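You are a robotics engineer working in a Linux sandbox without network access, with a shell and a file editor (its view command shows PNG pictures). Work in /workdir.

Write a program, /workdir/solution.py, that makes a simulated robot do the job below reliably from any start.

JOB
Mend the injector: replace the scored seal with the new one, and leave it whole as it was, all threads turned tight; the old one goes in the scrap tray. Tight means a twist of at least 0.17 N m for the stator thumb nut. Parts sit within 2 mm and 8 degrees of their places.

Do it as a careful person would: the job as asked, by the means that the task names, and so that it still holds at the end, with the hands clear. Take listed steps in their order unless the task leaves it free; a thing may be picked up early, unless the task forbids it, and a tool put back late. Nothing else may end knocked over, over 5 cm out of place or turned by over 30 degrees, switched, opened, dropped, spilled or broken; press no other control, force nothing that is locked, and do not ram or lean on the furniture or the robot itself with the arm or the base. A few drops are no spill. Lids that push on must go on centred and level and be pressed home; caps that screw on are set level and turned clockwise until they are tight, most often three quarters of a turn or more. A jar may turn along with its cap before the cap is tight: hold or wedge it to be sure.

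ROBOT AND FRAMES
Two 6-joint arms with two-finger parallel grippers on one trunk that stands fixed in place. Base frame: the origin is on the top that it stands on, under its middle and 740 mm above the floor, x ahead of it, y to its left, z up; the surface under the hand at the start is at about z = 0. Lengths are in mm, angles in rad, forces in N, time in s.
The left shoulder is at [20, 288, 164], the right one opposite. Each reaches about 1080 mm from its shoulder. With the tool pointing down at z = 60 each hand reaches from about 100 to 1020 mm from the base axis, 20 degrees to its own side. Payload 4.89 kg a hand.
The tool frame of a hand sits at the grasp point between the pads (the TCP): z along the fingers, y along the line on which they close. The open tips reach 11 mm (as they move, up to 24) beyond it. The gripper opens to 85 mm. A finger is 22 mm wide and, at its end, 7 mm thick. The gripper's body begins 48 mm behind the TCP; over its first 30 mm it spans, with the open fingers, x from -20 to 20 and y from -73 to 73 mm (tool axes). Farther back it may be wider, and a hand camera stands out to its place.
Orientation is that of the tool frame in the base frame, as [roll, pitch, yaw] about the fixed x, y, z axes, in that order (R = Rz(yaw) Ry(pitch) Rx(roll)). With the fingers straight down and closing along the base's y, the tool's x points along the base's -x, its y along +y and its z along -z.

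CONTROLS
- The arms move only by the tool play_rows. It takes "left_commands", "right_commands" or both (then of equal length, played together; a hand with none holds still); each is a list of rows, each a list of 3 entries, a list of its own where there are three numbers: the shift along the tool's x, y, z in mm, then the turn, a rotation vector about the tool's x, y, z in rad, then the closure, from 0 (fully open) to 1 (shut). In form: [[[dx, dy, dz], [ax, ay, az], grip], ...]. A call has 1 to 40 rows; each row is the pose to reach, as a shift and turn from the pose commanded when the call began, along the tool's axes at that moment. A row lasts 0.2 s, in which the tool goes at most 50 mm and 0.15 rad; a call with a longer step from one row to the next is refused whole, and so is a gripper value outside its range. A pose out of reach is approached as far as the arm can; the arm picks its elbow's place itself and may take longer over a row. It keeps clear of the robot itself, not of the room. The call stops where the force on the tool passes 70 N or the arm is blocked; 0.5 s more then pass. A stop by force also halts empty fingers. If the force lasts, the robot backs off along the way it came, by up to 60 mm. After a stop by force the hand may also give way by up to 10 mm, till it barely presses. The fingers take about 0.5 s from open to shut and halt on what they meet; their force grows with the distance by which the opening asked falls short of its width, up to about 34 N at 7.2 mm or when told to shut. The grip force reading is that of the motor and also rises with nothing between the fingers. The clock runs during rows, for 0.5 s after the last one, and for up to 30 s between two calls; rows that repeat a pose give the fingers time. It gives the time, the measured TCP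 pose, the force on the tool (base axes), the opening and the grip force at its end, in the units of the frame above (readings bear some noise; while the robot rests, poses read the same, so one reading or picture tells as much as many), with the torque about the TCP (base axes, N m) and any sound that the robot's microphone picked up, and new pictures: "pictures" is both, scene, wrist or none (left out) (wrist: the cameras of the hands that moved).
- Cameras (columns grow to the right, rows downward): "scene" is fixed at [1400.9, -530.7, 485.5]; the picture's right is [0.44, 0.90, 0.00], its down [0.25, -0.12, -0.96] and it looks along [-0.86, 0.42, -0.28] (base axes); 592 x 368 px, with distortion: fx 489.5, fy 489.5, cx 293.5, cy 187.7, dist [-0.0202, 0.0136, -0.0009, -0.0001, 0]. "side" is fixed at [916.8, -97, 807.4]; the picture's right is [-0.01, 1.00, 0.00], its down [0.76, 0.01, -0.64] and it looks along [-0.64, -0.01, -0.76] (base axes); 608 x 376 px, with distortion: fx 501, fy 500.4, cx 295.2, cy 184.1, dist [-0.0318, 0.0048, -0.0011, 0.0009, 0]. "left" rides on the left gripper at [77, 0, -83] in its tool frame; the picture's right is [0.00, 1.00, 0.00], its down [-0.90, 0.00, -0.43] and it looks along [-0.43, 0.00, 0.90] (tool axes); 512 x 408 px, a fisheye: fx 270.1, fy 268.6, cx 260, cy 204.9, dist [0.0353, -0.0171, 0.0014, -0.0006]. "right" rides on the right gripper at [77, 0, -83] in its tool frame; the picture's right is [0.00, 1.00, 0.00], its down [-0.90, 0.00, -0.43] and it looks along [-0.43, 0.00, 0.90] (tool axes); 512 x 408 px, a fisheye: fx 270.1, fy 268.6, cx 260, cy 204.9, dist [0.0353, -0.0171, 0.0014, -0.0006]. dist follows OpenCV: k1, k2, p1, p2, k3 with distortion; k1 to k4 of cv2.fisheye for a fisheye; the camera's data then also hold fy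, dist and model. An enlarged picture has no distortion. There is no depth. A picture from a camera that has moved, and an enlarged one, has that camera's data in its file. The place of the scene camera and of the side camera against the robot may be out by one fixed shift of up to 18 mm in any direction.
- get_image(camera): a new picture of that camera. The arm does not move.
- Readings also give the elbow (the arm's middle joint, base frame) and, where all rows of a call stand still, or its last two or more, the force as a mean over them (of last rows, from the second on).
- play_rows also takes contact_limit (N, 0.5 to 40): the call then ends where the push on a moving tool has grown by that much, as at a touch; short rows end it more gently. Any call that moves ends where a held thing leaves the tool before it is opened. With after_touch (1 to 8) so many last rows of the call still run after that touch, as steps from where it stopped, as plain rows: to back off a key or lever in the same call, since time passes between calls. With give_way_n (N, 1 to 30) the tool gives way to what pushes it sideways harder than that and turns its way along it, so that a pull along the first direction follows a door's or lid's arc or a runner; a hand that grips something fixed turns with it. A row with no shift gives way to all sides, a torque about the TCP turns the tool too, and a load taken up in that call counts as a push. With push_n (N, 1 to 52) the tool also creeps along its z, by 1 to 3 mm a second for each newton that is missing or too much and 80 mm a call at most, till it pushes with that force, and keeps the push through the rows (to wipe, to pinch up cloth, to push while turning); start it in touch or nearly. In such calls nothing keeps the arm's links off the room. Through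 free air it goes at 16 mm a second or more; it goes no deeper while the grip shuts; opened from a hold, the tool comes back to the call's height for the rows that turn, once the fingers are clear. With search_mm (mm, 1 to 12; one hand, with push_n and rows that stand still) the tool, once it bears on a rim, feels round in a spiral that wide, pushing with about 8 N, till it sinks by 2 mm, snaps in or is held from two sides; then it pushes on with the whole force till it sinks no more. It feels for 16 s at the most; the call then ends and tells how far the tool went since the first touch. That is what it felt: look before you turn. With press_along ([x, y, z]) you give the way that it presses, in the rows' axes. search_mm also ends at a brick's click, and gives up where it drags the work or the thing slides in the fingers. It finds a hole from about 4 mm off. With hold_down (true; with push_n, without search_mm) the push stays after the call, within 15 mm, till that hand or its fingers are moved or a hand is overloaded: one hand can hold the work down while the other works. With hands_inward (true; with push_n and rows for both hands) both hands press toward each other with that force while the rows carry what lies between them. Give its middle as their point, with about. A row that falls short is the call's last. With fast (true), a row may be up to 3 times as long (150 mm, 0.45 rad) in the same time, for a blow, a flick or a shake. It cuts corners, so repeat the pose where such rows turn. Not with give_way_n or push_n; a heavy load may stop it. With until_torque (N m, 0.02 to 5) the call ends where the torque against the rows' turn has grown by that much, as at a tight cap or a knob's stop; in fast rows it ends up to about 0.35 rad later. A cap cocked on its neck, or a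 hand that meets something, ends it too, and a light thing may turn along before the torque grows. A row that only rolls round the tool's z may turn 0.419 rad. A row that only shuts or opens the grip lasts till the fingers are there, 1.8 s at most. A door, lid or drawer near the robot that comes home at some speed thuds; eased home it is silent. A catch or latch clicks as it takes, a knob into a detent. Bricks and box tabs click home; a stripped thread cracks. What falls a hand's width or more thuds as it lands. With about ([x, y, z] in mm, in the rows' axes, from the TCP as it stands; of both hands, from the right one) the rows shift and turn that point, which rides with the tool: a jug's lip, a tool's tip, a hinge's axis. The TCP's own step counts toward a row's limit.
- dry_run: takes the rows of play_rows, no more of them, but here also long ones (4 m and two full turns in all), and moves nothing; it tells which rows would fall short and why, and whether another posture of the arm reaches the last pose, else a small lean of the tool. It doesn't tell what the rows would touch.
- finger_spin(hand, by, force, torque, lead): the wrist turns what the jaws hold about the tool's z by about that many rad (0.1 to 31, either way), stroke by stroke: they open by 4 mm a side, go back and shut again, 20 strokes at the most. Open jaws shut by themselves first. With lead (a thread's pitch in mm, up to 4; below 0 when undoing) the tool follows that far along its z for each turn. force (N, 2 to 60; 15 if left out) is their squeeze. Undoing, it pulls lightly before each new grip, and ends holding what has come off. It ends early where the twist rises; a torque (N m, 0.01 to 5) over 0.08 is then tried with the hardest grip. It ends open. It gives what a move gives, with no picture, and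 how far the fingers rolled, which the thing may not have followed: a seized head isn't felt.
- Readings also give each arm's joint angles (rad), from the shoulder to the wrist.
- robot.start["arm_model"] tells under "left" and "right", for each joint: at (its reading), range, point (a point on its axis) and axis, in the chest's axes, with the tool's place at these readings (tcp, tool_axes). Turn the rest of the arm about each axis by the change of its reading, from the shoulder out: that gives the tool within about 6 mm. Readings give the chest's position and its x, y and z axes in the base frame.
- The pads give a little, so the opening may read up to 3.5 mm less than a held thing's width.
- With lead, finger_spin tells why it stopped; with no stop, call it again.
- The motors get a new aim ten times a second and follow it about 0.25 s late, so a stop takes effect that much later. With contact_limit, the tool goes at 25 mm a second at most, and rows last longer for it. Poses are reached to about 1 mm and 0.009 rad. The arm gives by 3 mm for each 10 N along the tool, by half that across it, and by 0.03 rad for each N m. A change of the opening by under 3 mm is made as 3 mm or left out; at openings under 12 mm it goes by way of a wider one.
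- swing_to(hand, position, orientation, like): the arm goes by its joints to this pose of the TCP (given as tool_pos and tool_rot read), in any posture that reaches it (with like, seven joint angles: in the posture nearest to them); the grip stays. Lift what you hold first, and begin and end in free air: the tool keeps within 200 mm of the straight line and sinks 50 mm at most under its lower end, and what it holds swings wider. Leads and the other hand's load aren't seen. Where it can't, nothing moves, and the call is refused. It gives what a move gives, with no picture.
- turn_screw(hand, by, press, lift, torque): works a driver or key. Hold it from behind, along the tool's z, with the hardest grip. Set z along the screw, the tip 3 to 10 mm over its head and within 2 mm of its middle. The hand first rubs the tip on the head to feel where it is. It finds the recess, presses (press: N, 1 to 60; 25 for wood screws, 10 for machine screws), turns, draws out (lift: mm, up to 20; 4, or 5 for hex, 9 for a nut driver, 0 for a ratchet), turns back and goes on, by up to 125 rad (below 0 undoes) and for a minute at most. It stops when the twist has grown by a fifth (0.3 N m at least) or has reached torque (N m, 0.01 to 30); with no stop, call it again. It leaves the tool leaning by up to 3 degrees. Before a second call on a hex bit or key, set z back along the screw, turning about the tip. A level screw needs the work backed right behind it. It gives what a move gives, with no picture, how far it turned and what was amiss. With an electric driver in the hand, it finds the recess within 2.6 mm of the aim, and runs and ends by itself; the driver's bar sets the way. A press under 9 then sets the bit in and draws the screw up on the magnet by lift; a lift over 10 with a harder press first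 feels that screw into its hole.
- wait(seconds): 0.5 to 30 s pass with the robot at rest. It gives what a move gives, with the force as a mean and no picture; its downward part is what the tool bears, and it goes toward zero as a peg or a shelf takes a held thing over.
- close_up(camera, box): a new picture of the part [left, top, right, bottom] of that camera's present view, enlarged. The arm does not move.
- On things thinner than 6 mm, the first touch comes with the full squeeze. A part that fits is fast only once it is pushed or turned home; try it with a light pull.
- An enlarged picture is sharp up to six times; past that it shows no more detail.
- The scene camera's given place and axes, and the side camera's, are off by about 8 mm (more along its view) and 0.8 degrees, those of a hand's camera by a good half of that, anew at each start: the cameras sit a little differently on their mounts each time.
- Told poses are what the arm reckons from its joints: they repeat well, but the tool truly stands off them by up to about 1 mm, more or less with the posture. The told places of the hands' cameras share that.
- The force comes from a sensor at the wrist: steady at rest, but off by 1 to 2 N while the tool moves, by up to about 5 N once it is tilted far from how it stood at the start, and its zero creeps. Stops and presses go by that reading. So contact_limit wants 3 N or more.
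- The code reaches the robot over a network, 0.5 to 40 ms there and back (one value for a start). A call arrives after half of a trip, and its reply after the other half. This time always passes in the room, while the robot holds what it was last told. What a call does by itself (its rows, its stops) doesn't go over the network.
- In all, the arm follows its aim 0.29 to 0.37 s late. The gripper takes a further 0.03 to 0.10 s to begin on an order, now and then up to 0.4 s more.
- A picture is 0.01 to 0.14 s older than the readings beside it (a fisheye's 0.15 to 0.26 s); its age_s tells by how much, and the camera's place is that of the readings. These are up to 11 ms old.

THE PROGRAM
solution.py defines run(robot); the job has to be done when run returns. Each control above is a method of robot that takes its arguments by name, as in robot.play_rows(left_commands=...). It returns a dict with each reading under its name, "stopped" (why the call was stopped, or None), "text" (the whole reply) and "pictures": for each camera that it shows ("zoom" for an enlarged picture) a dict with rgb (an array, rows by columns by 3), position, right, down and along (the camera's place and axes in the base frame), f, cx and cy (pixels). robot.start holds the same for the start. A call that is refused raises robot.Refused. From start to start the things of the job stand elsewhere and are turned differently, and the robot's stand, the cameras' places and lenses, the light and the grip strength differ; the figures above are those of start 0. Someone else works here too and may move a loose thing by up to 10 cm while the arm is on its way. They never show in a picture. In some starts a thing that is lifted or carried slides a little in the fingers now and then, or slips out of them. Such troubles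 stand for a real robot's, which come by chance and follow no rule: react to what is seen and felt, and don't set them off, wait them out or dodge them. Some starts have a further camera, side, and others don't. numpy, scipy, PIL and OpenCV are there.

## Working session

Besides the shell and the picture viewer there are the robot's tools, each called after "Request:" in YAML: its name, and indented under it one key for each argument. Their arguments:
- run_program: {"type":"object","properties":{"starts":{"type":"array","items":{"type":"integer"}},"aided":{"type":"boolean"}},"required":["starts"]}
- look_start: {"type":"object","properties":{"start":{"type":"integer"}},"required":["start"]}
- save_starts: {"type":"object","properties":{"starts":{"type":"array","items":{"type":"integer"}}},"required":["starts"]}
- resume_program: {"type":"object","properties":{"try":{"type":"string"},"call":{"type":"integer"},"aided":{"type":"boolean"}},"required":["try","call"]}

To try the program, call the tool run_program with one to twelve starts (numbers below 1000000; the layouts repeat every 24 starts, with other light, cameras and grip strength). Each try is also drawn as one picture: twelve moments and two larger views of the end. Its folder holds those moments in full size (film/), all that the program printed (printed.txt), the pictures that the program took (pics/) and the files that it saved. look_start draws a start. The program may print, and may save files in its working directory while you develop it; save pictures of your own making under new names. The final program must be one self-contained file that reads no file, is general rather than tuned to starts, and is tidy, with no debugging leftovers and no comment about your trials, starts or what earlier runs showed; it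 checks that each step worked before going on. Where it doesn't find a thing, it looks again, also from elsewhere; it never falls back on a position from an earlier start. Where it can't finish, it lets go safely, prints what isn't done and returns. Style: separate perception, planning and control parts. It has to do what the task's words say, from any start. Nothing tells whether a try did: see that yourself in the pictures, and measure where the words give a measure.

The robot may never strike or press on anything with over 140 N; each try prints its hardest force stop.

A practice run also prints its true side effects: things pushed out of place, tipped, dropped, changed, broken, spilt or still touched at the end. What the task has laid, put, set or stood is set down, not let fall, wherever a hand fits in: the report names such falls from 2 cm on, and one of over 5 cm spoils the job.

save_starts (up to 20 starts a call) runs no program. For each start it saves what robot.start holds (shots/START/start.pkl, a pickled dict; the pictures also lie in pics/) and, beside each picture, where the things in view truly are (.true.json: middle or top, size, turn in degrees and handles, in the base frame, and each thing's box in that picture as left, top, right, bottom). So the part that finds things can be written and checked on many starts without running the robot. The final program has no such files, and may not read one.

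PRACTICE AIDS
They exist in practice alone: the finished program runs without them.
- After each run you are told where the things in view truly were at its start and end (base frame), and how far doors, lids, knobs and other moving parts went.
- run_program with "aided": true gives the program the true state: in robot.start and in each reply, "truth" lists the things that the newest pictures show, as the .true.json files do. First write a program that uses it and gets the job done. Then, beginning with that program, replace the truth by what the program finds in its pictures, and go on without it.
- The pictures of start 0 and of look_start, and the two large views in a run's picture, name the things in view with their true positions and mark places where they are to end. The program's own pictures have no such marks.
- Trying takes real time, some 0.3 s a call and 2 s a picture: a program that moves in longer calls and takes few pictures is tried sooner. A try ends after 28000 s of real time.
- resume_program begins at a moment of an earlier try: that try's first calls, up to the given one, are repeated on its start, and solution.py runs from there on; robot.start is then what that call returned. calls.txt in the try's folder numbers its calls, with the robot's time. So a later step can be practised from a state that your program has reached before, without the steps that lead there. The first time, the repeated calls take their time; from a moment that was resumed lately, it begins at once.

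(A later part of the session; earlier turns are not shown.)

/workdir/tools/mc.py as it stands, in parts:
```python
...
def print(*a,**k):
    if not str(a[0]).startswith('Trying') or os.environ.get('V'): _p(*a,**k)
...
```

```bash
cd /workdir && cp data/sol_052.py solution.py && md5sum solution.py data/sol_052.py && wc -l solution.py && ls tools src && cat tools/mc.py | head -80; free -m; ps aux --sort=-rss | head
```

```text
1deb5f598c45a5a4eb471cef29ccea80  solution.py
1deb5f598c45a5a4eb471cef29ccea80  data/sol_052.py
2117 solution.py
src:
a_model.py
b_perception.py
c_measure.py
d_planning.py
e_control.py
f_job.py

tools:
build.sh
cases.py
ed.py
explib.py
explib2.py
faults.py
keep.py
ld.py
lg
lint.py
mc.py
mc1.py
mc2
mch.py
mkprobe.py
mont.py
pv.py
sealstat.py
summ.py
surveys2.py
t_choice.py
t_coarse.py
t_feas.py
t_fine.py
t_leaf.py
t_lie.py
t_strokes.py
touches.py
"offline Monte-Carlo of the planning: kinematic hand, true places instead of pictures. mc.py layouts what n"
import sys,time,copy,collections;sys.path.insert(0,'/workdir/tools')
from ld import *;load(globals())
pl=lambda t:np.array([*t.get('centre',t.get('top'))[:2],np.radians(t['yaw'])])
_Hand=Hand
class Hand(_Hand):
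    def __init__(s,robot,side):
        h=_Hand(robot,side);s.side,s.aim,s.aim_axes,s.opening,s.mount,s.shot,s.w=side,h.aim,h.aim_axes,85.,np.zeros(6),robot.pics[side],85.
    pose=property(lambda s:s.aim.copy());axes=property(lambda s:s.aim_axes);width=property(lambda s:s.w);holds=True
    def _play(s,rows,**k): return None
    def jaws(s,o): s.opening=o;s.w=o+10
    def feel(s,h,f,step=2): s.aim[2]=h+(5 if f==4 else 0);return False
    def slide(s,shift,f): s.shift=shift;s.aim[:2]+=shift
    def can_reach(s,c): return True
    def wide_view(s): return Picture(s.shot)
class R: pass
_p=print
def print(*a,**k):
    if not str(a[0]).startswith('Trying') or os.environ.get('V'): _p(*a,**k)
class J(Job):
    log=[]
    def check_grip(s): return True
    def recover(s):
        s.stale=getattr(s,'stale',0)+1 if getattr(s,'seen',None)==len(s.log) else 0;s.seen=len(s.log)
        if s.stale>2: raise s.last
        try: Job.recover(s)
        except Mishap as e: s.last=e;raise
    def pick(s,*a):
        try: Job.pick(s,*a)
        except Mishap as e: s.last=e;raise
    def let_go(s):
        if s.held: s.withdraw();s.set_aside()
    def sight_injector(s,yaw=None): s.look_at('injector',s.injector,JIG_TOP,100,yaw)
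    def sight_tray(s): s.travel(viewing_poses(s.space(),at_height(s.tray,TRAY_TOP),s.hand.aim[3],name='tray'))
    def sight(s,p): s.look_at(p.name,p.place,p.kind.height,30)
    def calibrate_camera(s): s.hand.mount=np.ones(6)*1e-6; s.hand.jaws(42); s.sight_injector()
    def examine(s,part,near):
        if np.linalg.norm(near[:2]-s.true.centre[:2])>45: return None
        list(s.views_around(near));s.n+=1;return s.true
    def search(s,*a): yield np.r_[s.true.centre[:2],0.]
    def release(s,state):
        k=s.held.kind;l=s.grip.lie(s.hand.pose)
        if s.grip.kind is FLANGE: l=l._replace(centre=l.centre-(FLANGE.centre-STATOR.centre)*l.axis)
        s.true=at_rest(k,l);Job.release(s,state);s.log.append(('H' if s.helping else 'w')+str(round(s.true.axis[2])))
Hand.close_view=lambda *a:None
def base(n):
    p,t,l,st=survey(n);r=R();r.start=dict(st,pictures=p);r.pics=p;j=J(r);j.survey();j.injector=pl(t['valve stator']);j.tray=pl(t['scrap']);j.new_seal.place=pl(t['new seal'])
    for h in j.hands.values(): h.shot=None
    j.calibrate_camera();return j
def strip(j,k):
    for p in j.parts[:k]:
        j.sight_injector();p.place=j.seat_of(p)
        if p.kind is NUT:
            lo,hi=j.strokes_at(p);j.close_on(p,[np.r_[p.place[:2],126.5,hi,0]],24);j.take(p);j.withdraw()
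        else: j.pull_off(p,20)
        if p is j.old_seal: j.sight_tray();j.lower(tray_spots(j.tray),TRAY_FLOOR,j.space().without('tray floor'))
        else: j.set_aside()
def sample(j,part,c,lo,hi,rng):
    part.state='lost';sp=Space('left',j.solids()+[post('b',b,80,100) for b in ARM_BASE.values()])
    for _ in range(1000):
        q=c[:2]+rng.uniform(lo,hi)*bearing(rng.uniform(0,TURN))
        if sp.distance(at_height(q,3.))>part.kind.radius+(6 if part.kind is NUT else 2) and q[0]>-60: return q
def roll(j,part,rng):
    "a part that fell between seat and spot and rolled till it met something"
    part.state='lost';S=[x for x in j.solids() if x.name not in('leaflet','arm','bracket')]+[post('b',b,75,100) for b in ARM_BASE.values()]+(leaflet_solids(j.leaflet,0.) if j.leaflet is not None else []);sp=Space('left',S)
    for tries in range(1,10000):
        a=j.seat_of(part)[:2];q=a+rng.uniform()*(part.place[:2]-a);h=rng.uniform(0,TURN);line=at_height(q+np.arange(0,40+rng.exponential(110))[:,None]*bearing(h),3.)
        hit=sp.distance(line)<part.kind.radius+1
        if hit.any() and not hit[0]:
            q=line[hit.argmax()-1]
            for _ in range(50):
                ax=at_height(bearing(h+TURN/4*rng.choice([-1,1])+rng.normal(0,.5)),0.)
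                if part.kind is not NUT or sp.distance(q-24*ax)>6: break
            name=min(S,key=lambda s:Space('left',[s]).distance(q)).name
            if name in('b','mast','leaflet','tray','injector'): return q[:2],ax,name,tries
if __name__=='__main__':
  tot=collections.Counter()
  for n in eval(sys.argv[1]):
    j0=base(n);rng=np.random.default_rng(n);j1=copy.deepcopy(j0,{id(k):k for k in(NUT,STATOR,NEW_SEAL,OLD_SEAL)});strip(j1,5)
    for what in sys.argv[2].split(','):
               total        used        free      shared  buff/cache   available
Mem:            3984         352        3563          13         311        3632
Swap:              0           0           0
USER       PID %CPU %MEM    VSZ   RSS TTY      STAT START   TIME COMMAND
root         1  0.4  0.3  67460 14516 ?        S<Ll Jan03   4:31 /process_api --firecracker-init --addr 0.0.0.0:2024 --max-ws-buffer-size 32768 --block-local-connections --log-vsock-port 5002 --control-vsock-port 5001 --listen-vsock-port 2024 --tcp-readiness-only --auth-required
agent    14601  0.0  0.1   7112  4236 ?        R    13:15   0:00 ps aux --sort=-rss
agent      733  0.0  0.1   6824  4176 ?        Ss   Jan03   0:00 bash /dev/fd/3
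agent    14590  0.0  0.0   6824  3912 ?        S    13:15   0:00 bash /dev/fd/3
agent    14591  0.0  0.0   6564  3424 ?        S    13:15   0:00 bash /dev/fd/3
agent    14602  0.0  0.0   7696  3236 ?        S    13:15   0:00 head
root         2  0.0  0.0      0     0 ?        S    Jan03   0:00 [kthreadd]
```

```bash
cd /workdir && sed -n 78,140p tools/mc.py; ls -la /tmp/mc_*; tail -n 5 /tmp/mc_*; nproc; dmesg 2>/dev/null | tail -5
```

```text
  for n in eval(sys.argv[1]):
    j0=base(n);rng=np.random.default_rng(n);j1=copy.deepcopy(j0,{id(k):k for k in(NUT,STATOR,NEW_SEAL,OLD_SEAL)});strip(j1,5)
    for what in sys.argv[2].split(','):
      for i in range(int(sys.argv[3])):
        j=copy.deepcopy(j0 if what=='drop' else j1,{id(k):k for k in(NUT,STATOR,NEW_SEAL,OLD_SEAL)});j.n=0
        for p,k in zip(j.parts,(NUT,NUT,NUT,STATOR,OLD_SEAL,NEW_SEAL)): p.kind=k
        j.log=[];part={'seal':j.new_seal,'flip':j.new_seal,'sroll':j.new_seal,'stator':j.stator,'sflip':j.stator}.get(what) or j.nuts[i%3]
        if what in('drop','sflip'): part.place=j.seat_of(part)
        q=sample(j,part,part.place,*{'drop':(60,180),'flip':(0,60),'sflip':(90,220),'far':(100,330)}.get(what,(40,100)),rng)
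        quarters={'flip':2,'sflip':2,'far':1,'nut':i%2,'drop':(1,1,2,0)[i%4]}.get(what,0)
        j.true=Lie(at_height(q,part.kind.rests[quarters]),rng.uniform(0,6),(UP,at_height(bearing(rng.uniform(0,TURN)),0.),-UP)[quarters]);t0=time.process_time();first=j.true
        key=what
        if 'roll' in what:
            q,ax,name,tries=roll(j,part,rng);key=what+':'+name;tot[what,'draws']+=tries
            first=j.true=Lie(at_height(q,12),0.,ax) if what=='roll' else Lie(at_height(q,4.5),rng.uniform(0,6),UP*rng.choice([-1,1]))
        try:
            j.attempt(lambda:(j.recover(),j.pick(part)),());tot[key,'help']+=any(l[0]=='H' for l in j.log);j.sight_injector();[j.strokes_at(x) for x in j.nuts];tot[key,'ok']+=1;tot[what,'looks']+=j.n
        except Mishap as e:
            import traceback;tot[key,'bad']+=1
            print(n,j.hand.side,what,first.centre.round(),first.axis.round(1),j.n,j.log,str(e)[:32],'<'.join(f.name for f in traceback.extract_tb(e.__traceback__)[::-1][1:4]),'%.0fs'%(time.process_time()-t0),flush=True)
  print(sorted(tot.items()))
-rw-r--r-- 1 agent agent 427 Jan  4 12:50 /tmp/mc_24,36,2.txt
-rw-r--r-- 1 agent agent   0 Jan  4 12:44 /tmp/mc_36,48,2.txt
-rw-r--r-- 1 agent agent   0 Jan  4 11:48 /tmp/mc_a.txt
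-rw-r--r-- 1 agent agent 355 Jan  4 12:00 /tmp/mc_b.txt
==> /tmp/mc_24,36,2.txt <==
[(('drop', 'help'), 0), (('drop', 'looks'), 46), (('drop', 'ok'), 18), (('flip', 'help'), 0), (('flip', 'looks'), 54), (('flip', 'ok'), 18), (('nut', 'help'), 0), (('nut', 'looks'), 26), (('nut', 'ok'), 18), (('seal', 'help'), 0), (('seal', 'looks'), 18), (('seal', 'ok'), 18), (('sflip', 'help'), 0), (('sflip', 'looks'), 36), (('sflip', 'ok'), 18), (('stator', 'help'), 0), (('stator', 'looks'), 18), (('stator', 'ok'), 18)]

==> /tmp/mc_36,48,2.txt <==

==> /tmp/mc_a.txt <==

==> /tmp/mc_b.txt <==
[(('drop', 'help'), 0), (('drop', 'looks'), 98), (('drop', 'ok'), 36), (('flip', 'help'), 0), (('flip', 'looks'), 108), (('flip', 'ok'), 36), (('nut', 'help'), 0), (('nut', 'looks'), 52), (('nut', 'ok'), 36), (('seal', 'help'), 0), (('seal', 'looks'), 36), (('seal', 'ok'), 36), (('stator', 'help'), 0), (('stator', 'looks'), 36), (('stator', 'ok'), 36)]
2
```

```bash
cd /workdir && cat > /tmp/mcrun.sh <<'E'
#!/bin/bash
for n in "$@"; do
( ulimit -v 1800000; s=$(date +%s); OMP_NUM_THREADS=1 OPENBLAS_NUM_THREADS=1 timeout -s INT 170 python3 -c "
import sys,runpy,resource
sys.argv=['tools/mc.py','[$n]','seal,drop,nut,flip,stator,sflip','3']
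try: runpy.run_path('tools/mc.py',run_name='__main__')
finally: print('maxrss MB',resource.getrusage(resource.RUSAGE_SELF).ru_maxrss//1024)
" > /tmp/mcl_$n.txt 2>&1; echo "rc $? $(( $(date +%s)-s )) s" >> /tmp/mcl_$n.txt )
done
E
chmod +x /tmp/mcrun.sh; /tmp/mcrun.sh 36 38 40 & /tmp/mcrun.sh 42 44 46; wait; tail -n 25 /tmp/mcl_*.txt | cut -c1-420
```

```text
==> /tmp/mcl_36.txt <==
    j.attempt(lambda:(j.recover(),j.pick(part)),());tot[key,'help']+=any(l[0]=='H' for l in j.log);j.sight_injector();[j.strokes_at(x) for x in j.nuts];tot[key,'ok']+=1;tot[what,'looks']+=j.n
                      ~~~~~~~~~^^
  File "tools/mc.py", line 26, in recover
    try: Job.recover(s)
         ~~~~~~~~~~~^^^
  File "/tmp/sol.py", line 1797, in recover
    self.retrieve(part)
    ~~~~~~~~~~~~~^^^^^^
  File "/tmp/sol.py", line 1774, in retrieve
    self.seize(part, lie)
    ~~~~~~~~~~^^^^^^^^^^^
  File "/tmp/sol.py", line 1734, in seize
    rooms = space.shaft(poses) if len(poses) else merits
            ~~~~~~~~~~~^^^^^^^
  File "/tmp/sol.py", line 867, in shaft
    return self.clearance(np.linspace(poses, raised(poses, top), 5)).min(axis=0)
           ~~~~~~~~~~~~~~^^^^^^^^^^^^^^^^^^^^^^^^^^^^^^^^^^^^^^^^^^^
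  File "/tmp/sol.py", line 860, in clearance
    apart = np.linalg.norm(centres[:, outer, None] - centres[:, None, inner], axis=-1)
    s = (x.conj() * x).real
         ~~~~~~~~~^~~
numpy._core._exceptions._ArrayMemoryError: Unable to allocate 667. MiB for an array with shape (21420, 85, 16, 3) and data type float64
maxrss MB 1007
rc 1 75 s

==> /tmp/mcl_38.txt <==
    j.attempt(lambda:(j.recover(),j.pick(part)),());tot[key,'help']+=any(l[0]=='H' for l in j.log);j.sight_injector();[j.strokes_at(x) for x in j.nuts];tot[key,'ok']+=1;tot[what,'looks']+=j.n
                      ~~~~~~~~~^^
  File "tools/mc.py", line 26, in recover
    try: Job.recover(s)
         ~~~~~~~~~~~^^^
  File "/tmp/sol.py", line 1797, in recover
    self.retrieve(part)
    ~~~~~~~~~~~~~^^^^^^
  File "/tmp/sol.py", line 1774, in retrieve
    self.seize(part, lie)
    ~~~~~~~~~~^^^^^^^^^^^
  File "/tmp/sol.py", line 1734, in seize
    rooms = space.shaft(poses) if len(poses) else merits
            ~~~~~~~~~~~^^^^^^^
  File "/tmp/sol.py", line 867, in shaft
    return self.clearance(np.linspace(poses, raised(poses, top), 5)).min(axis=0)
           ~~~~~~~~~~~~~~^^^^^^^^^^^^^^^^^^^^^^^^^^^^^^^^^^^^^^^^^^^
  File "/tmp/sol.py", line 860, in clearance
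    apart = np.linalg.norm(centres[:, outer, None] - centres[:, None, inner], axis=-1)
    s = (x.conj() * x).real
         ~~~~~~~~~^~~
numpy._core._exceptions._ArrayMemoryError: Unable to allocate 667. MiB for an array with shape (21420, 85, 16, 3) and data type float64
maxrss MB 1007
rc 1 51 s

==> /tmp/mcl_40.txt <==
    j.attempt(lambda:(j.recover(),j.pick(part)),());tot[key,'help']+=any(l[0]=='H' for l in j.log);j.sight_injector();[j.strokes_at(x) for x in j.nuts];tot[key,'ok']+=1;tot[what,'looks']+=j.n
                      ~~~~~~~~~^^
  File "tools/mc.py", line 26, in recover
    try: Job.recover(s)
         ~~~~~~~~~~~^^^
  File "/tmp/sol.py", line 1797, in recover
    self.retrieve(part)
    ~~~~~~~~~~~~~^^^^^^
  File "/tmp/sol.py", line 1774, in retrieve
    self.seize(part, lie)
    ~~~~~~~~~~^^^^^^^^^^^
  File "/tmp/sol.py", line 1734, in seize
    rooms = space.shaft(poses) if len(poses) else merits
            ~~~~~~~~~~~^^^^^^^
  File "/tmp/sol.py", line 867, in shaft
    return self.clearance(np.linspace(poses, raised(poses, top), 5)).min(axis=0)
           ~~~~~~~~~~~~~~^^^^^^^^^^^^^^^^^^^^^^^^^^^^^^^^^^^^^^^^^^^
  File "/tmp/sol.py", line 860, in clearance
    apart = np.linalg.norm(centres[:, outer, None] - centres[:, None, inner], axis=-1)
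    s = (x.conj() * x).real
         ~~~~~~~~~^~~
numpy._core._exceptions._ArrayMemoryError: Unable to allocate 784. MiB for an array with shape (25200, 85, 16, 3) and data type float64
maxrss MB 1151
rc 1 23 s

==> /tmp/mcl_42.txt <==
    j.attempt(lambda:(j.recover(),j.pick(part)),());tot[key,'help']+=any(l[0]=='H' for l in j.log);j.sight_injector();[j.strokes_at(x) for x in j.nuts];tot[key,'ok']+=1;tot[what,'looks']+=j.n
                      ~~~~~~~~~^^
  File "tools/mc.py", line 26, in recover
    try: Job.recover(s)
         ~~~~~~~~~~~^^^
  File "/tmp/sol.py", line 1797, in recover
    self.retrieve(part)
    ~~~~~~~~~~~~~^^^^^^
  File "/tmp/sol.py", line 1774, in retrieve
    self.seize(part, lie)
    ~~~~~~~~~~^^^^^^^^^^^
  File "/tmp/sol.py", line 1734, in seize
    rooms = space.shaft(poses) if len(poses) else merits
            ~~~~~~~~~~~^^^^^^^
  File "/tmp/sol.py", line 867, in shaft
    return self.clearance(np.linspace(poses, raised(poses, top), 5)).min(axis=0)
           ~~~~~~~~~~~~~~^^^^^^^^^^^^^^^^^^^^^^^^^^^^^^^^^^^^^^^^^^^
  File "/tmp/sol.py", line 860, in clearance
    apart = np.linalg.norm(centres[:, outer, None] - centres[:, None, inner], axis=-1)
    s = (x.conj() * x).real
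         ~~~~~~~~~^~~
numpy._core._exceptions._ArrayMemoryError: Unable to allocate 784. MiB for an array with shape (25200, 85, 16, 3) and data type float64
maxrss MB 1151
rc 1 33 s

==> /tmp/mcl_44.txt <==
    j.attempt(lambda:(j.recover(),j.pick(part)),());tot[key,'help']+=any(l[0]=='H' for l in j.log);j.sight_injector();[j.strokes_at(x) for x in j.nuts];tot[key,'ok']+=1;tot[what,'looks']+=j.n
                      ~~~~~~~~~^^
  File "tools/mc.py", line 26, in recover
    try: Job.recover(s)
         ~~~~~~~~~~~^^^
  File "/tmp/sol.py", line 1797, in recover
    self.retrieve(part)
    ~~~~~~~~~~~~~^^^^^^
  File "/tmp/sol.py", line 1774, in retrieve
    self.seize(part, lie)
    ~~~~~~~~~~^^^^^^^^^^^
  File "/tmp/sol.py", line 1734, in seize
    rooms = space.shaft(poses) if len(poses) else merits
            ~~~~~~~~~~~^^^^^^^
  File "/tmp/sol.py", line 867, in shaft
    return self.clearance(np.linspace(poses, raised(poses, top), 5)).min(axis=0)
           ~~~~~~~~~~~~~~^^^^^^^^^^^^^^^^^^^^^^^^^^^^^^^^^^^^^^^^^^^
  File "/tmp/sol.py", line 860, in clearance
    apart = np.linalg.norm(centres[:, outer, None] - centres[:, None, inner], axis=-1)
    s = (x.conj() * x).real
         ~~~~~~~~~^~~
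numpy._core._exceptions._ArrayMemoryError: Unable to allocate 667. MiB for an array with shape (21420, 85, 16, 3) and data type float64
maxrss MB 1005
rc 1 44 s

==> /tmp/mcl_46.txt <==
    j.attempt(lambda:(j.recover(),j.pick(part)),());tot[key,'help']+=any(l[0]=='H' for l in j.log);j.sight_injector();[j.strokes_at(x) for x in j.nuts];tot[key,'ok']+=1;tot[what,'looks']+=j.n
                      ~~~~~~~~~^^
  File "tools/mc.py", line 26, in recover
    try: Job.recover(s)
         ~~~~~~~~~~~^^^
  File "/tmp/sol.py", line 1797, in recover
    self.retrieve(part)
    ~~~~~~~~~~~~~^^^^^^
  File "/tmp/sol.py", line 1774, in retrieve
    self.seize(part, lie)
    ~~~~~~~~~~^^^^^^^^^^^
  File "/tmp/sol.py", line 1734, in seize
    rooms = space.shaft(poses) if len(poses) else merits
            ~~~~~~~~~~~^^^^^^^
  File "/tmp/sol.py", line 867, in shaft
    return self.clearance(np.linspace(poses, raised(poses, top), 5)).min(axis=0)
           ~~~~~~~~~~~~~~^^^^^^^^^^^^^^^^^^^^^^^^^^^^^^^^^^^^^^^^^^^
  File "/tmp/sol.py", line 860, in clearance
    apart = np.linalg.norm(centres[:, outer, None] - centres[:, None, inner], axis=-1)
    s = (x.conj() * x).real
         ~~~~~~~~~^~~
numpy._core._exceptions._ArrayMemoryError: Unable to allocate 667. MiB for an array with shape (21420, 85, 16, 3) and data type float64
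maxrss MB 1008
rc 1 57 s
```

```bash
cd /workdir && sed -n 770,960p solution.py; sed -n 1700,1810p solution.py; cat tools/build.sh
```

```text
    """An upright cylinder on the table."""
    return Solid(name, at_height(place, 0.0), np.eye(3), (radius - 2, top - 2), 2.0)


MAST = [post("mast", (0, 0), 54, 48), capsule("mast", (0, 0, 40), (0, 0, 70), 40),
        capsule("mast", (0, 0, 115), (-162, 0, 850), 20),
        block("bracket", (0, 0, 0), (-17, 0, 107), (78, 10, 0), 15)]
FEET = [post("arm", base, 78, 45) for base in ARM_BASE.values()]


def leaflet_solids(place, margin=14.0):
    (x, y), (ridge, top) = LEAFLET_HALF, LEAFLET_RIDGE
    sheet = (x, np.hypot(ridge + y, top) / 2, 0)
    props = (0.65 * x, 0.42 * top, 0)
    slope = np.arctan2(top, ridge + y)
    return [block("leaflet", place, (0, (ridge - y) / 2, top / 2), sheet, margin, slope),
            block("leaflet", place, (0, 0, 3 - margin), (x, y, 0), margin),
            block("leaflet", place, (0, 0.55 * y, 0.38 * top), props, margin, 1.95)]


def bench_solids(injector, tray, leaflet):
    solids = MAST + FEET
    if injector is not None:
        solids += [block("injector", injector, (0, 0, 0), (*JIG_HALF, JIG_TOP - 1), 1),
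                   post("injector", injector, BODY_RADIUS, BODY_TOP),
                   post("injector", injector, SEAL_RADIUS, ROTOR_TOP)]
        solids += [post("injector", stud, STUD_RADIUS, STUD_TOP)
                   for stud in placed(at_height(STUDS, 0.0), injector)]
    if tray is not None:
        x, y = np.subtract(TRAY_HALF, 3)
        solids.append(block("tray floor", tray, (0, 0, 0), (x, y, TRAY_FLOOR - 1), 1.5))
        for way in (-1, 1):
            solids += [block("tray", tray, (way * x, 0, 0), (0, y, TRAY_TOP - 3), 4),
                       block("tray", tray, (0, way * y, 0), (x, 0, TRAY_TOP - 3), 4)]
    if leaflet is not None:
        solids += leaflet_solids(leaflet)
    return solids


def arm_solids(side, pose):
    posture = Posture(side, pose)
    tcp, fingers = posture.tcp[0], posture.axes[0, :, 2]
    links = [(a[0], b[0], r) for a, b, r in posture.links]
    links.append((tcp - 30 * fingers, tcp - 85 * fingers, 88))
    return [capsule("arm", a, b, r + ARM_MARGIN) for a, b, r in links]


class Space:
    """The room that one arm has among solids, with its fingers at an opening and a load."""

    def __init__(self, side, solids, opening=FULL_OPENING, load=()):
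        self.side, self.solids, self.opening, self.load = side, solids, opening, load

    def without(self, *names):
        solids = [solid for solid in self.solids if solid.name not in names]
        return Space(self.side, solids, self.opening, self.load)

    def trimmed(self, name, margin):
        """The same room, with a smaller margin round the named solids."""
        solids = [s._replace(rounding=margin) if s.name == name else s for s in self.solids]
        return Space(self.side, solids, self.opening, self.load)

    def distance(self, points):
        """How far points are from the nearest solid."""
        nearest = np.full(np.shape(points)[:-1], np.inf)
        for solid in self.solids:
            local = np.abs((points - solid.centre) @ solid.axes)
            if len(solid.half) == 2:
                local = np.stack([np.hypot(local[..., 0], local[..., 1]), local[..., 2]], axis=-1)
            beyond = np.maximum(local - solid.half, 0)
            gap = np.sqrt(np.einsum("...i,...i->...", beyond, beyond)) - solid.rounding
            nearest = np.minimum(nearest, gap)
        return nearest

    def clearance(self, poses):
        """The least gap to anything at each pose; below zero where the arm can't stand."""
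        poses = np.asarray(poses, float)
        posture = Posture(self.side, poses.reshape(-1, 5))
        arm, arm_radii, link = posture.arm_balls()
        hand, hand_radii = posture.hand_balls(self.opening, self.load)
        centres = np.concatenate([arm, hand], axis=1)
        radii = np.concatenate([arm_radii, hand_radii])
        link = np.r_[link, np.where(np.arange(len(hand_radii)) < len(CAMERA_BALLS), 8, 9)]

        heights = centres[..., 2] - radii - np.where(link < 7, RIM_MARGIN, 5)
        gaps = [heights[:, (link > 1) & (link < 9)].min(axis=1),
                2 * AMPLE + 500 * (ROLL_LIMIT - np.abs(posture.roll))]
        gaps.append((self.distance(centres[:, link > 0]) - radii[link > 0]).min(axis=1))
        for outer, inner, margin in ((link > 4, link < 3, FOLD_MARGIN),
                                     (link > 7, link == 4, ARM_MARGIN)):
            apart = np.linalg.norm(centres[:, outer, None] - centres[:, None, inner], axis=-1)
            gaps.append((apart - radii[outer, None] - radii[inner]).min(axis=(1, 2)) - margin)
        return np.where(posture.reachable, np.min(gaps, axis=0), -100.0).reshape(poses.shape[:-1])

    def shaft(self, poses, top=CRUISE):
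        """The least clearance on the way straight down to each pose."""
        poses = np.asarray(poses, float)
        return self.clearance(np.linspace(poses, raised(poses, top), 5)).min(axis=0)


def raised(poses, height):
    """The poses, no lower than a height."""
    poses = np.array(poses, float)
    poses[..., 2] = np.maximum(poses[..., 2], height)
    return poses


def count_alike(pose, others):
    """How many of some poses are much the same as one."""
    return sum(np.all(np.abs(pose - other) < [15, 15, 15, 0.25, 0.1]) for other in others)


def rolled(side, point, count=21):
    """Poses at a point, fingers down, over the wrist's whole range."""
    yaws = middle_yaw(side, point) + np.linspace(-ROLL_LIMIT, ROLL_LIMIT, count)
    return np.array([[*point, yaw, 0.0] for yaw in yaws])


def swing(side, *stances):
    """The poses on the way through some stances."""
    poses = []
    for start, end in zip(stances, stances[1:]):
        count = int(np.abs(np.subtract(end, start)).max() / 0.08) + 2
        poses += [pose_of(side, stance) for stance in np.linspace(start, end, count)[1:]]
    return np.array(poses)


def parking_paths(space, pose):
    """Ways for an idle arm to stand tall at various headings, the least movement first."""
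    now = Posture(space.side, pose).stance[0]
    least = min(space.clearance(pose), 8.0) - 0.5
    for shift, upper in itertools.product(sorted(0.25 * np.arange(-8, 9), key=abs), (1.8, now[1])):
        tall = np.array([now[0], upper, min(1.05, upper - 0.55), np.clip(now[3], -2.5, 2.5), 0.0])
        parked = tall + [shift, 0, 0, 0, 0]
        if -1.3 < -SIDES[space.side] * parked[0] < 1.9:
            for path in (swing(space.side, now, tall, parked), swing(space.side, now, parked)):
                if space.clearance(path).min() >= least:
                    yield path
                    break


def ranked(poses, rooms, yaw, merits=0.0):
    """The poses that have room, those with most room and merit and least turn from a yaw first."""
    merits = merits + np.minimum(rooms, AMPLE) - np.abs(poses[:, 3] - yaw)
    return [poses[index] for index in np.argsort(-merits) if rooms[index] >= 0]


def densify(corners, shift=20.0, turn=0.2):
    """Poses along straight lines from the first corner, left out, to the last."""
    poses = []
    for start, end in zip(corners, corners[1:]):
        step = np.subtract(end, start)
        count = np.ceil(max(np.linalg.norm(step[:3]) / shift, np.linalg.norm(step[3:]) / turn))
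        poses += list(np.linspace(start, end, int(count) + 1)[1:])
    return np.array(poses or [corners[-1]])


def paths(space, start, goal):
    """Free ways from pose to pose, as lists of corners: up, across and down; plain ones first."""
    middle = (start + goal) / 2
    detours = [None, *ring(middle, 100, 8), *ring(middle, 220, 8)]
    at_start, at_goal = space.clearance([start, goal])
    for wanted in (15.0, 6.0, 0.0):
        for detour, height in itertools.product(detours, (CRUISE, 260.0, 350.0, 440.0)):
            first, last = raised([start, goal], height)
            if detour is None:
                crossings = [[], [np.r_[first[:3], last[3:]]], [np.r_[last[:3], first[3:]]]]
            else:
                twists = Posture(space.side, [first, last]).stance[:, 3]
                yaws = middle_yaw(space.side, detour) + twists
                crossings = [[np.r_[detour, height, yaw, 0.0] for yaw in yaws]]
            for crossing in crossings:
                corners = [first, *crossing, last, goal]
                rooms = space.clearance(densify([start] + corners))
                ramp = 2.0 * np.arange(len(rooms)) - 4
                least = np.minimum(wanted, np.minimum(at_start + ramp, at_goal + ramp[::-1]))
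                if np.all(rooms >= least):
                    yield corners


def survey_path(side, pose, veer=0.0):
    """The way to a wide view of the work area that moves only the forearm and the wrist."""
    now = Posture(side, pose).stance[0]
    heading, upper = now[:2]
    rise = (700 - ARM_BASE[side][2] - UPPER_ARM * np.sin(upper)) / FOREARM
    high = np.array([heading, upper, min(np.arcsin(min(rise, 1)), upper - 0.5), *now[3:]])
    away = pose_of(side, [*high[:4], 0.0])[:2] - WORK_CENTRE
    twist = np.clip(wrap(np.arctan2(away[1], away[0]) + veer - heading - np.pi), -2.8, 2.8)
    lean = np.clip(np.arctan2(np.linalg.norm(away) + 100, 700) - 0.26, 0.0, 0.6)
    return swing(side, now, high, [*high[:3], twist, lean])

        """Takes a fresh grip on a part that stands on its rim; the fingers keep it from rolling."""
        hand, kind, lie = self.hand, self.grip.kind, self.grip.lie(self.hand.pose)
        pose = np.array([*lie.centre, hand.aim[3], FRESH_LEAN])
        pose[:3] -= tool_axes(pose) @ self.grip.offset
        room = self.space().clearance(densify([hand.aim, pose])).min()
        if room < 0 or not hand.can_reach([pose]):
            raise Mishap(f"there is no room to turn the {self.held.name} over")
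        hand.jaws(kind.gape)
        hand.move(pose)
        hand.jaws(kind.width - 10)
        self.grip = Grip(kind, hand.pose, lie)
        self.withdraw()

    def set_aside(self, spots=None):
        """Sets the held part down on a free spot of the table, righting it if there is room."""
        space = self.space()
        spots = spots or self.table.free_spots(space, self.held.kind, self.injector)
        try:
            self.lower(spots, 0.0, space)
        except NoRoom:
            if abs(self.grip.lean) < EASY_LEAN:
                raise
            self.grip.plan(0.0, 1)
            self.lower(spots, 0.0, space)

    def seize(self, part, lie, force=20.0):
        """Picks up a part that lies anyhow, if it can be so that it can be set down upright."""
        kind, hand, hold = part.kind, self.hand, lie
        if kind is STATOR and lie.axis[2] < 0:
            kind = FLANGE
            hold = lie._replace(centre=lie.centre + (FLANGE.centre - STATOR.centre) * lie.axis)
        for width, by_ends in ((kind.width, False), (kind.height, True)):
            poses, merits = odd_grips(hand.side, kind, hold, by_ends)
            space = self.space(width + 10).trimmed("leaflet", 6.0)
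            rooms = space.shaft(poses) if len(poses) else merits
            poses = ranked(poses, np.minimum(5 * rooms, 15 + rooms / 3), hand.aim[3], merits)
            with contextlib.suppress(NoRoom):
                self.close_on(part, poses, width)
                self.held, self.grip, part.state = part, Grip(kind, hand.pose, hold), "held"
                return self.lift(hand.aim[2] + 40, force)
        if not self.helping:
            self.get_help(part, lie)
        raise Mishap(f"the {hand.side} hand had no room to grip the {part.name}")

    def get_help(self, part, lie):
        """Has the idle arm bring a part to a spot that suits the working arm."""
        helper = other_side(self.hand.side)
        spots = self.table.free_spots(self.space(), part.kind, self.injector)
        over = rolled(helper, lie.centre + FINGER_REACH * UP, 13)
        self.make_room(lambda space: np.sort(space.shaft(over))[-4:], [helper])
        self.helping = True
        self.seize(part, lie)
        self.set_aside(spots)
        part.state = "lost"
        self.end_help()

    def state_of(self, part, lie):
        """Whether a part that lies so is fitted, loose and ready to be picked up, or still lost."""
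        kind, foot = part.kind, lie.centre[2] - part.kind.centre
        if lie.axis[2] < np.cos(0.12):
            return "lost"
        if (np.linalg.norm(lie.centre[:2] - self.seat_of(part)[:2]) < 2.5
                and abs(foot - part.seat[2]) < (10 if kind is NUT else 3.2)):
            return "fitted"
        return "loose" if foot < 3 else "lost"

    def retrieve(self, part):
        """Finds a lost part and, unless it is on its seat, gets it to stand ready on the table."""
        self.sight_injector()
        for _ in range(TRIES):
            lie = self.locate(part)
            part.note(self.state_of(part, lie), lie)
            if part.state != "lost":
                return
            self.seize(part, lie)
            self.set_aside()
            part.state = "lost"
        raise Mishap(f"the {part.name} can't be stood up")

    def let_go(self):
        """Leaves the hand empty and clear of the parts."""
        hand = self.hand
        hand.strain(hand.pose[2])
        if self.held and (not hand.holds or hand.feel(max(CRUISE, hand.aim[2]), 15.0, 4.0)):
            self.release("lost")
        if self.held:
            return self.set_aside()
        if hand.holds:
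            hand.jaws(min(hand.width + 10, FULL_OPENING))
        hand.feel(max(CRUISE, hand.aim[2]), 15.0, 5.0)

    def recover(self):
        """After a mishap: brings the hand and all parts into a known state."""
        self.let_go()
        self.end_help()
        for part in self.parts:
            if part.state == "lost" and part is not self.old_seal:
                self.retrieve(part)


# ======================================================================================
# The job
# ======================================================================================

THREAD_TURNS = 5.5      # a nut is neither free nor tight before this many turns
SNUG_TORQUE, TIGHT_TORQUE, ENOUGH_TORQUE = 0.1, 0.38, 0.25
PUSH, PUSH_STEP = TURN / 12, 0.02   # a slow turn with the hardest grip, and its rows
NUDGES = [(0.0, 0.0), *ring((0, 0), 1.3, 3), *ring((0, 0), 1.3, 3, np.pi), *ring((0, 0), 2.6, 10)]


class Job(Bench):
#!/bin/bash
# tools/build.sh [extra.py]: concatenates src into solution.py
cd /workdir; cat src/*.py $1 > solution.py; python3 -c "import ast;ast.parse(open('solution.py').read())"; wc -l solution.py
```

```bash
cd /workdir && sed -n 1,150p src/d_planning.py; cat tools/ld.py
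```

```text
# ======================================================================================
# Planning
# ======================================================================================

AMPLE = 25.0            # more clearance than this is no better
CRUISE = 180.0          # height of the TCP at which any load passes over the injector
CLUTTER_TOP = 115.0     # a link that hangs lower has to stay over bare table
ARM_MARGIN = 12.0       # what the robot itself keeps between its links
FOLD_MARGIN = 32.0      # and between a wrist or hand and the shoulder of the same arm
RIM_MARGIN = 30.0       # for the rims of the joints, which stand out of the links' capsules
EASY_REACH = (340.0, 700.0)     # from an arm's base; a part may stray from there and be reached

# half holds a box's three half sizes, or a cylinder's radius and half length
Solid = namedtuple("Solid", "name centre axes half rounding")


def block(name, place, centre, half, rounding, tip=0.0):
    """A box with rounded edges, given in a thing's frame and tipped about its x axis."""
    axes = turned(place[2]) @ Rotation.from_rotvec([tip, 0, 0]).as_matrix()
    return Solid(name, placed(centre, place), axes, half, rounding)


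def capsule(name, start, end, radius):
    along = np.subtract(end, start, dtype=float)
    axes = np.linalg.svd(along[:, None])[0]
    return Solid(name, np.add(start, end) / 2, axes, (np.linalg.norm(along) / 2, 0, 0), radius)


def post(name, place, radius, top):
    """An upright cylinder on the table."""
    return Solid(name, at_height(place, 0.0), np.eye(3), (radius - 2, top - 2), 2.0)


MAST = [post("mast", (0, 0), 54, 48), capsule("mast", (0, 0, 40), (0, 0, 70), 40),
        capsule("mast", (0, 0, 115), (-162, 0, 850), 20),
        block("bracket", (0, 0, 0), (-17, 0, 107), (78, 10, 0), 15)]
FEET = [post("arm", base, 78, 45) for base in ARM_BASE.values()]


def leaflet_solids(place, margin=14.0):
    (x, y), (ridge, top) = LEAFLET_HALF, LEAFLET_RIDGE
    sheet = (x, np.hypot(ridge + y, top) / 2, 0)
    props = (0.65 * x, 0.42 * top, 0)
    slope = np.arctan2(top, ridge + y)
    return [block("leaflet", place, (0, (ridge - y) / 2, top / 2), sheet, margin, slope),
            block("leaflet", place, (0, 0, 3 - margin), (x, y, 0), margin),
            block("leaflet", place, (0, 0.55 * y, 0.38 * top), props, margin, 1.95)]


def bench_solids(injector, tray, leaflet):
    solids = MAST + FEET
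    if injector is not None:
        solids += [block("injector", injector, (0, 0, 0), (*JIG_HALF, JIG_TOP - 1), 1),
                   post("injector", injector, BODY_RADIUS, BODY_TOP),
                   post("injector", injector, SEAL_RADIUS, ROTOR_TOP)]
        solids += [post("injector", stud, STUD_RADIUS, STUD_TOP)
                   for stud in placed(at_height(STUDS, 0.0), injector)]
    if tray is not None:
        x, y = np.subtract(TRAY_HALF, 3)
        solids.append(block("tray floor", tray, (0, 0, 0), (x, y, TRAY_FLOOR - 1), 1.5))
        for way in (-1, 1):
            solids += [block("tray", tray, (way * x, 0, 0), (0, y, TRAY_TOP - 3), 4),
                       block("tray", tray, (0, way * y, 0), (x, 0, TRAY_TOP - 3), 4)]
    if leaflet is not None:
        solids += leaflet_solids(leaflet)
    return solids


def arm_solids(side, pose):
    posture = Posture(side, pose)
    tcp, fingers = posture.tcp[0], posture.axes[0, :, 2]
    links = [(a[0], b[0], r) for a, b, r in posture.links]
    links.append((tcp - 30 * fingers, tcp - 85 * fingers, 88))
    return [capsule("arm", a, b, r + ARM_MARGIN) for a, b, r in links]


class Space:
    """The room that one arm has among solids, with its fingers at an opening and a load."""

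    def __init__(self, side, solids, opening=FULL_OPENING, load=()):
        self.side, self.solids, self.opening, self.load = side, solids, opening, load

    def without(self, *names):
        solids = [solid for solid in self.solids if solid.name not in names]
        return Space(self.side, solids, self.opening, self.load)

    def trimmed(self, name, margin):
        """The same room, with a smaller margin round the named solids."""
        solids = [s._replace(rounding=margin) if s.name == name else s for s in self.solids]
        return Space(self.side, solids, self.opening, self.load)

    def distance(self, points):
        """How far points are from the nearest solid."""
        nearest = np.full(np.shape(points)[:-1], np.inf)
        for solid in self.solids:
            local = np.abs((points - solid.centre) @ solid.axes)
            if len(solid.half) == 2:
                local = np.stack([np.hypot(local[..., 0], local[..., 1]), local[..., 2]], axis=-1)
            beyond = np.maximum(local - solid.half, 0)
            gap = np.sqrt(np.einsum("...i,...i->...", beyond, beyond)) - solid.rounding
            nearest = np.minimum(nearest, gap)
        return nearest

    def clearance(self, poses):
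        """The least gap to anything at each pose; below zero where the arm can't stand."""
        poses = np.asarray(poses, float)
        posture = Posture(self.side, poses.reshape(-1, 5))
        arm, arm_radii, link = posture.arm_balls()
        hand, hand_radii = posture.hand_balls(self.opening, self.load)
        centres = np.concatenate([arm, hand], axis=1)
        radii = np.concatenate([arm_radii, hand_radii])
        link = np.r_[link, np.where(np.arange(len(hand_radii)) < len(CAMERA_BALLS), 8, 9)]

        heights = centres[..., 2] - radii - np.where(link < 7, RIM_MARGIN, 5)
        gaps = [heights[:, (link > 1) & (link < 9)].min(axis=1),
                2 * AMPLE + 500 * (ROLL_LIMIT - np.abs(posture.roll))]
        gaps.append((self.distance(centres[:, link > 0]) - radii[link > 0]).min(axis=1))
        for outer, inner, margin in ((link > 4, link < 3, FOLD_MARGIN),
                                     (link > 7, link == 4, ARM_MARGIN)):
            apart = np.linalg.norm(centres[:, outer, None] - centres[:, None, inner], axis=-1)
            gaps.append((apart - radii[outer, None] - radii[inner]).min(axis=(1, 2)) - margin)
        return np.where(posture.reachable, np.min(gaps, axis=0), -100.0).reshape(poses.shape[:-1])

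    def shaft(self, poses, top=CRUISE):
        """The least clearance on the way straight down to each pose."""
        poses = np.asarray(poses, float)
        return self.clearance(np.linspace(poses, raised(poses, top), 5)).min(axis=0)


def raised(poses, height):
    """The poses, no lower than a height."""
    poses = np.array(poses, float)
    poses[..., 2] = np.maximum(poses[..., 2], height)
    return poses


def count_alike(pose, others):
    """How many of some poses are much the same as one."""
    return sum(np.all(np.abs(pose - other) < [15, 15, 15, 0.25, 0.1]) for other in others)


def rolled(side, point, count=21):
    """Poses at a point, fingers down, over the wrist's whole range."""
    yaws = middle_yaw(side, point) + np.linspace(-ROLL_LIMIT, ROLL_LIMIT, count)
    return np.array([[*point, yaw, 0.0] for yaw in yaws])


def swing(side, *stances):
    """The poses on the way through some stances."""
    poses = []
import pickle,glob,json,numpy as np,sys
sys.path.insert(0,'/workdir/tools')
def survey(s):
    return pickle.load(open(f'/workdir/data/survey{s}.pkl','rb'))
def src():
    return ''.join(open(f).read() for f in sorted(glob.glob('/workdir/src/*.py')))
def load(g):
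    open('/tmp/sol.py','w').write(src());exec(compile(src(),'/tmp/sol.py','exec'),g)
np.set_printoptions(precision=2,suppress=True,linewidth=170)
from mont import mont
import cv2,re
def shot(run,n):
    p=pickle.load(open(f'/workdir/runs/{run}/p{n:03d}.pkl','rb')); p['rgb']=cv2.imdecode(p['rgb'],1); return p
import os
def log(run): return open(f'/workdir/runs/{run}/'+('log.txt' if os.path.exists(f'/workdir/runs/{run}/log.txt') else 'printed.txt')).read().split('\n')
def nums(s): return [float(x) for x in re.findall(r'-?\d+\.?\d*(?:e-?\d+)?',s)]
def mount_of(run):
    l=[l for l in log(run) if l.startswith('   calibrate')]; return np.array(nums(l[-1])[:6]) if l else np.zeros(6)
def shots(run,pat):
    "(n, following measure lines) of pictures whose stack matches"
    L=log(run); out=[]
    for i,l in enumerate(L):
        m=re.match(r'#(\d+) (close_up|get_image) (.*)',l)
        if m:
            ms=[]; j=i+1
            while j<len(L) and L[j].startswith('   '): ms.append(L[j]); j+=1
            if re.search(pat,l+' '.join(ms)): out.append((int(m.group(1)),ms))
    return out
def table_of(g,run,side=None):
    "table colour of the working hand's camera, from the survey"
    L=log(run); hand=[l for l in L if 'jaws<calibrate_camera' in l][0].split()[2]
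    ns=[n for n,_ in shots(run,'wide_view<survey')]
    return g['Picture'](shot(run,ns[0] if hand=='l' else ns[1])).table
def pic(g,run,n):
    return g['Picture'](shot(run,n),mount_of(run),table_of(g,run))
def bgr(p): return np.ascontiguousarray((p.shot if hasattr(p,'shot') else p)['rgb'][...,::-1])
def cases(): return pickle.load(open('/workdir/data/cases.pkl','rb'))
def case_pics(g,c): return [g['Picture'](dict(s,rgb=cv2.imdecode(s['rgb'],1)),c['mount'],c['table']) for s in c['shots']]
```

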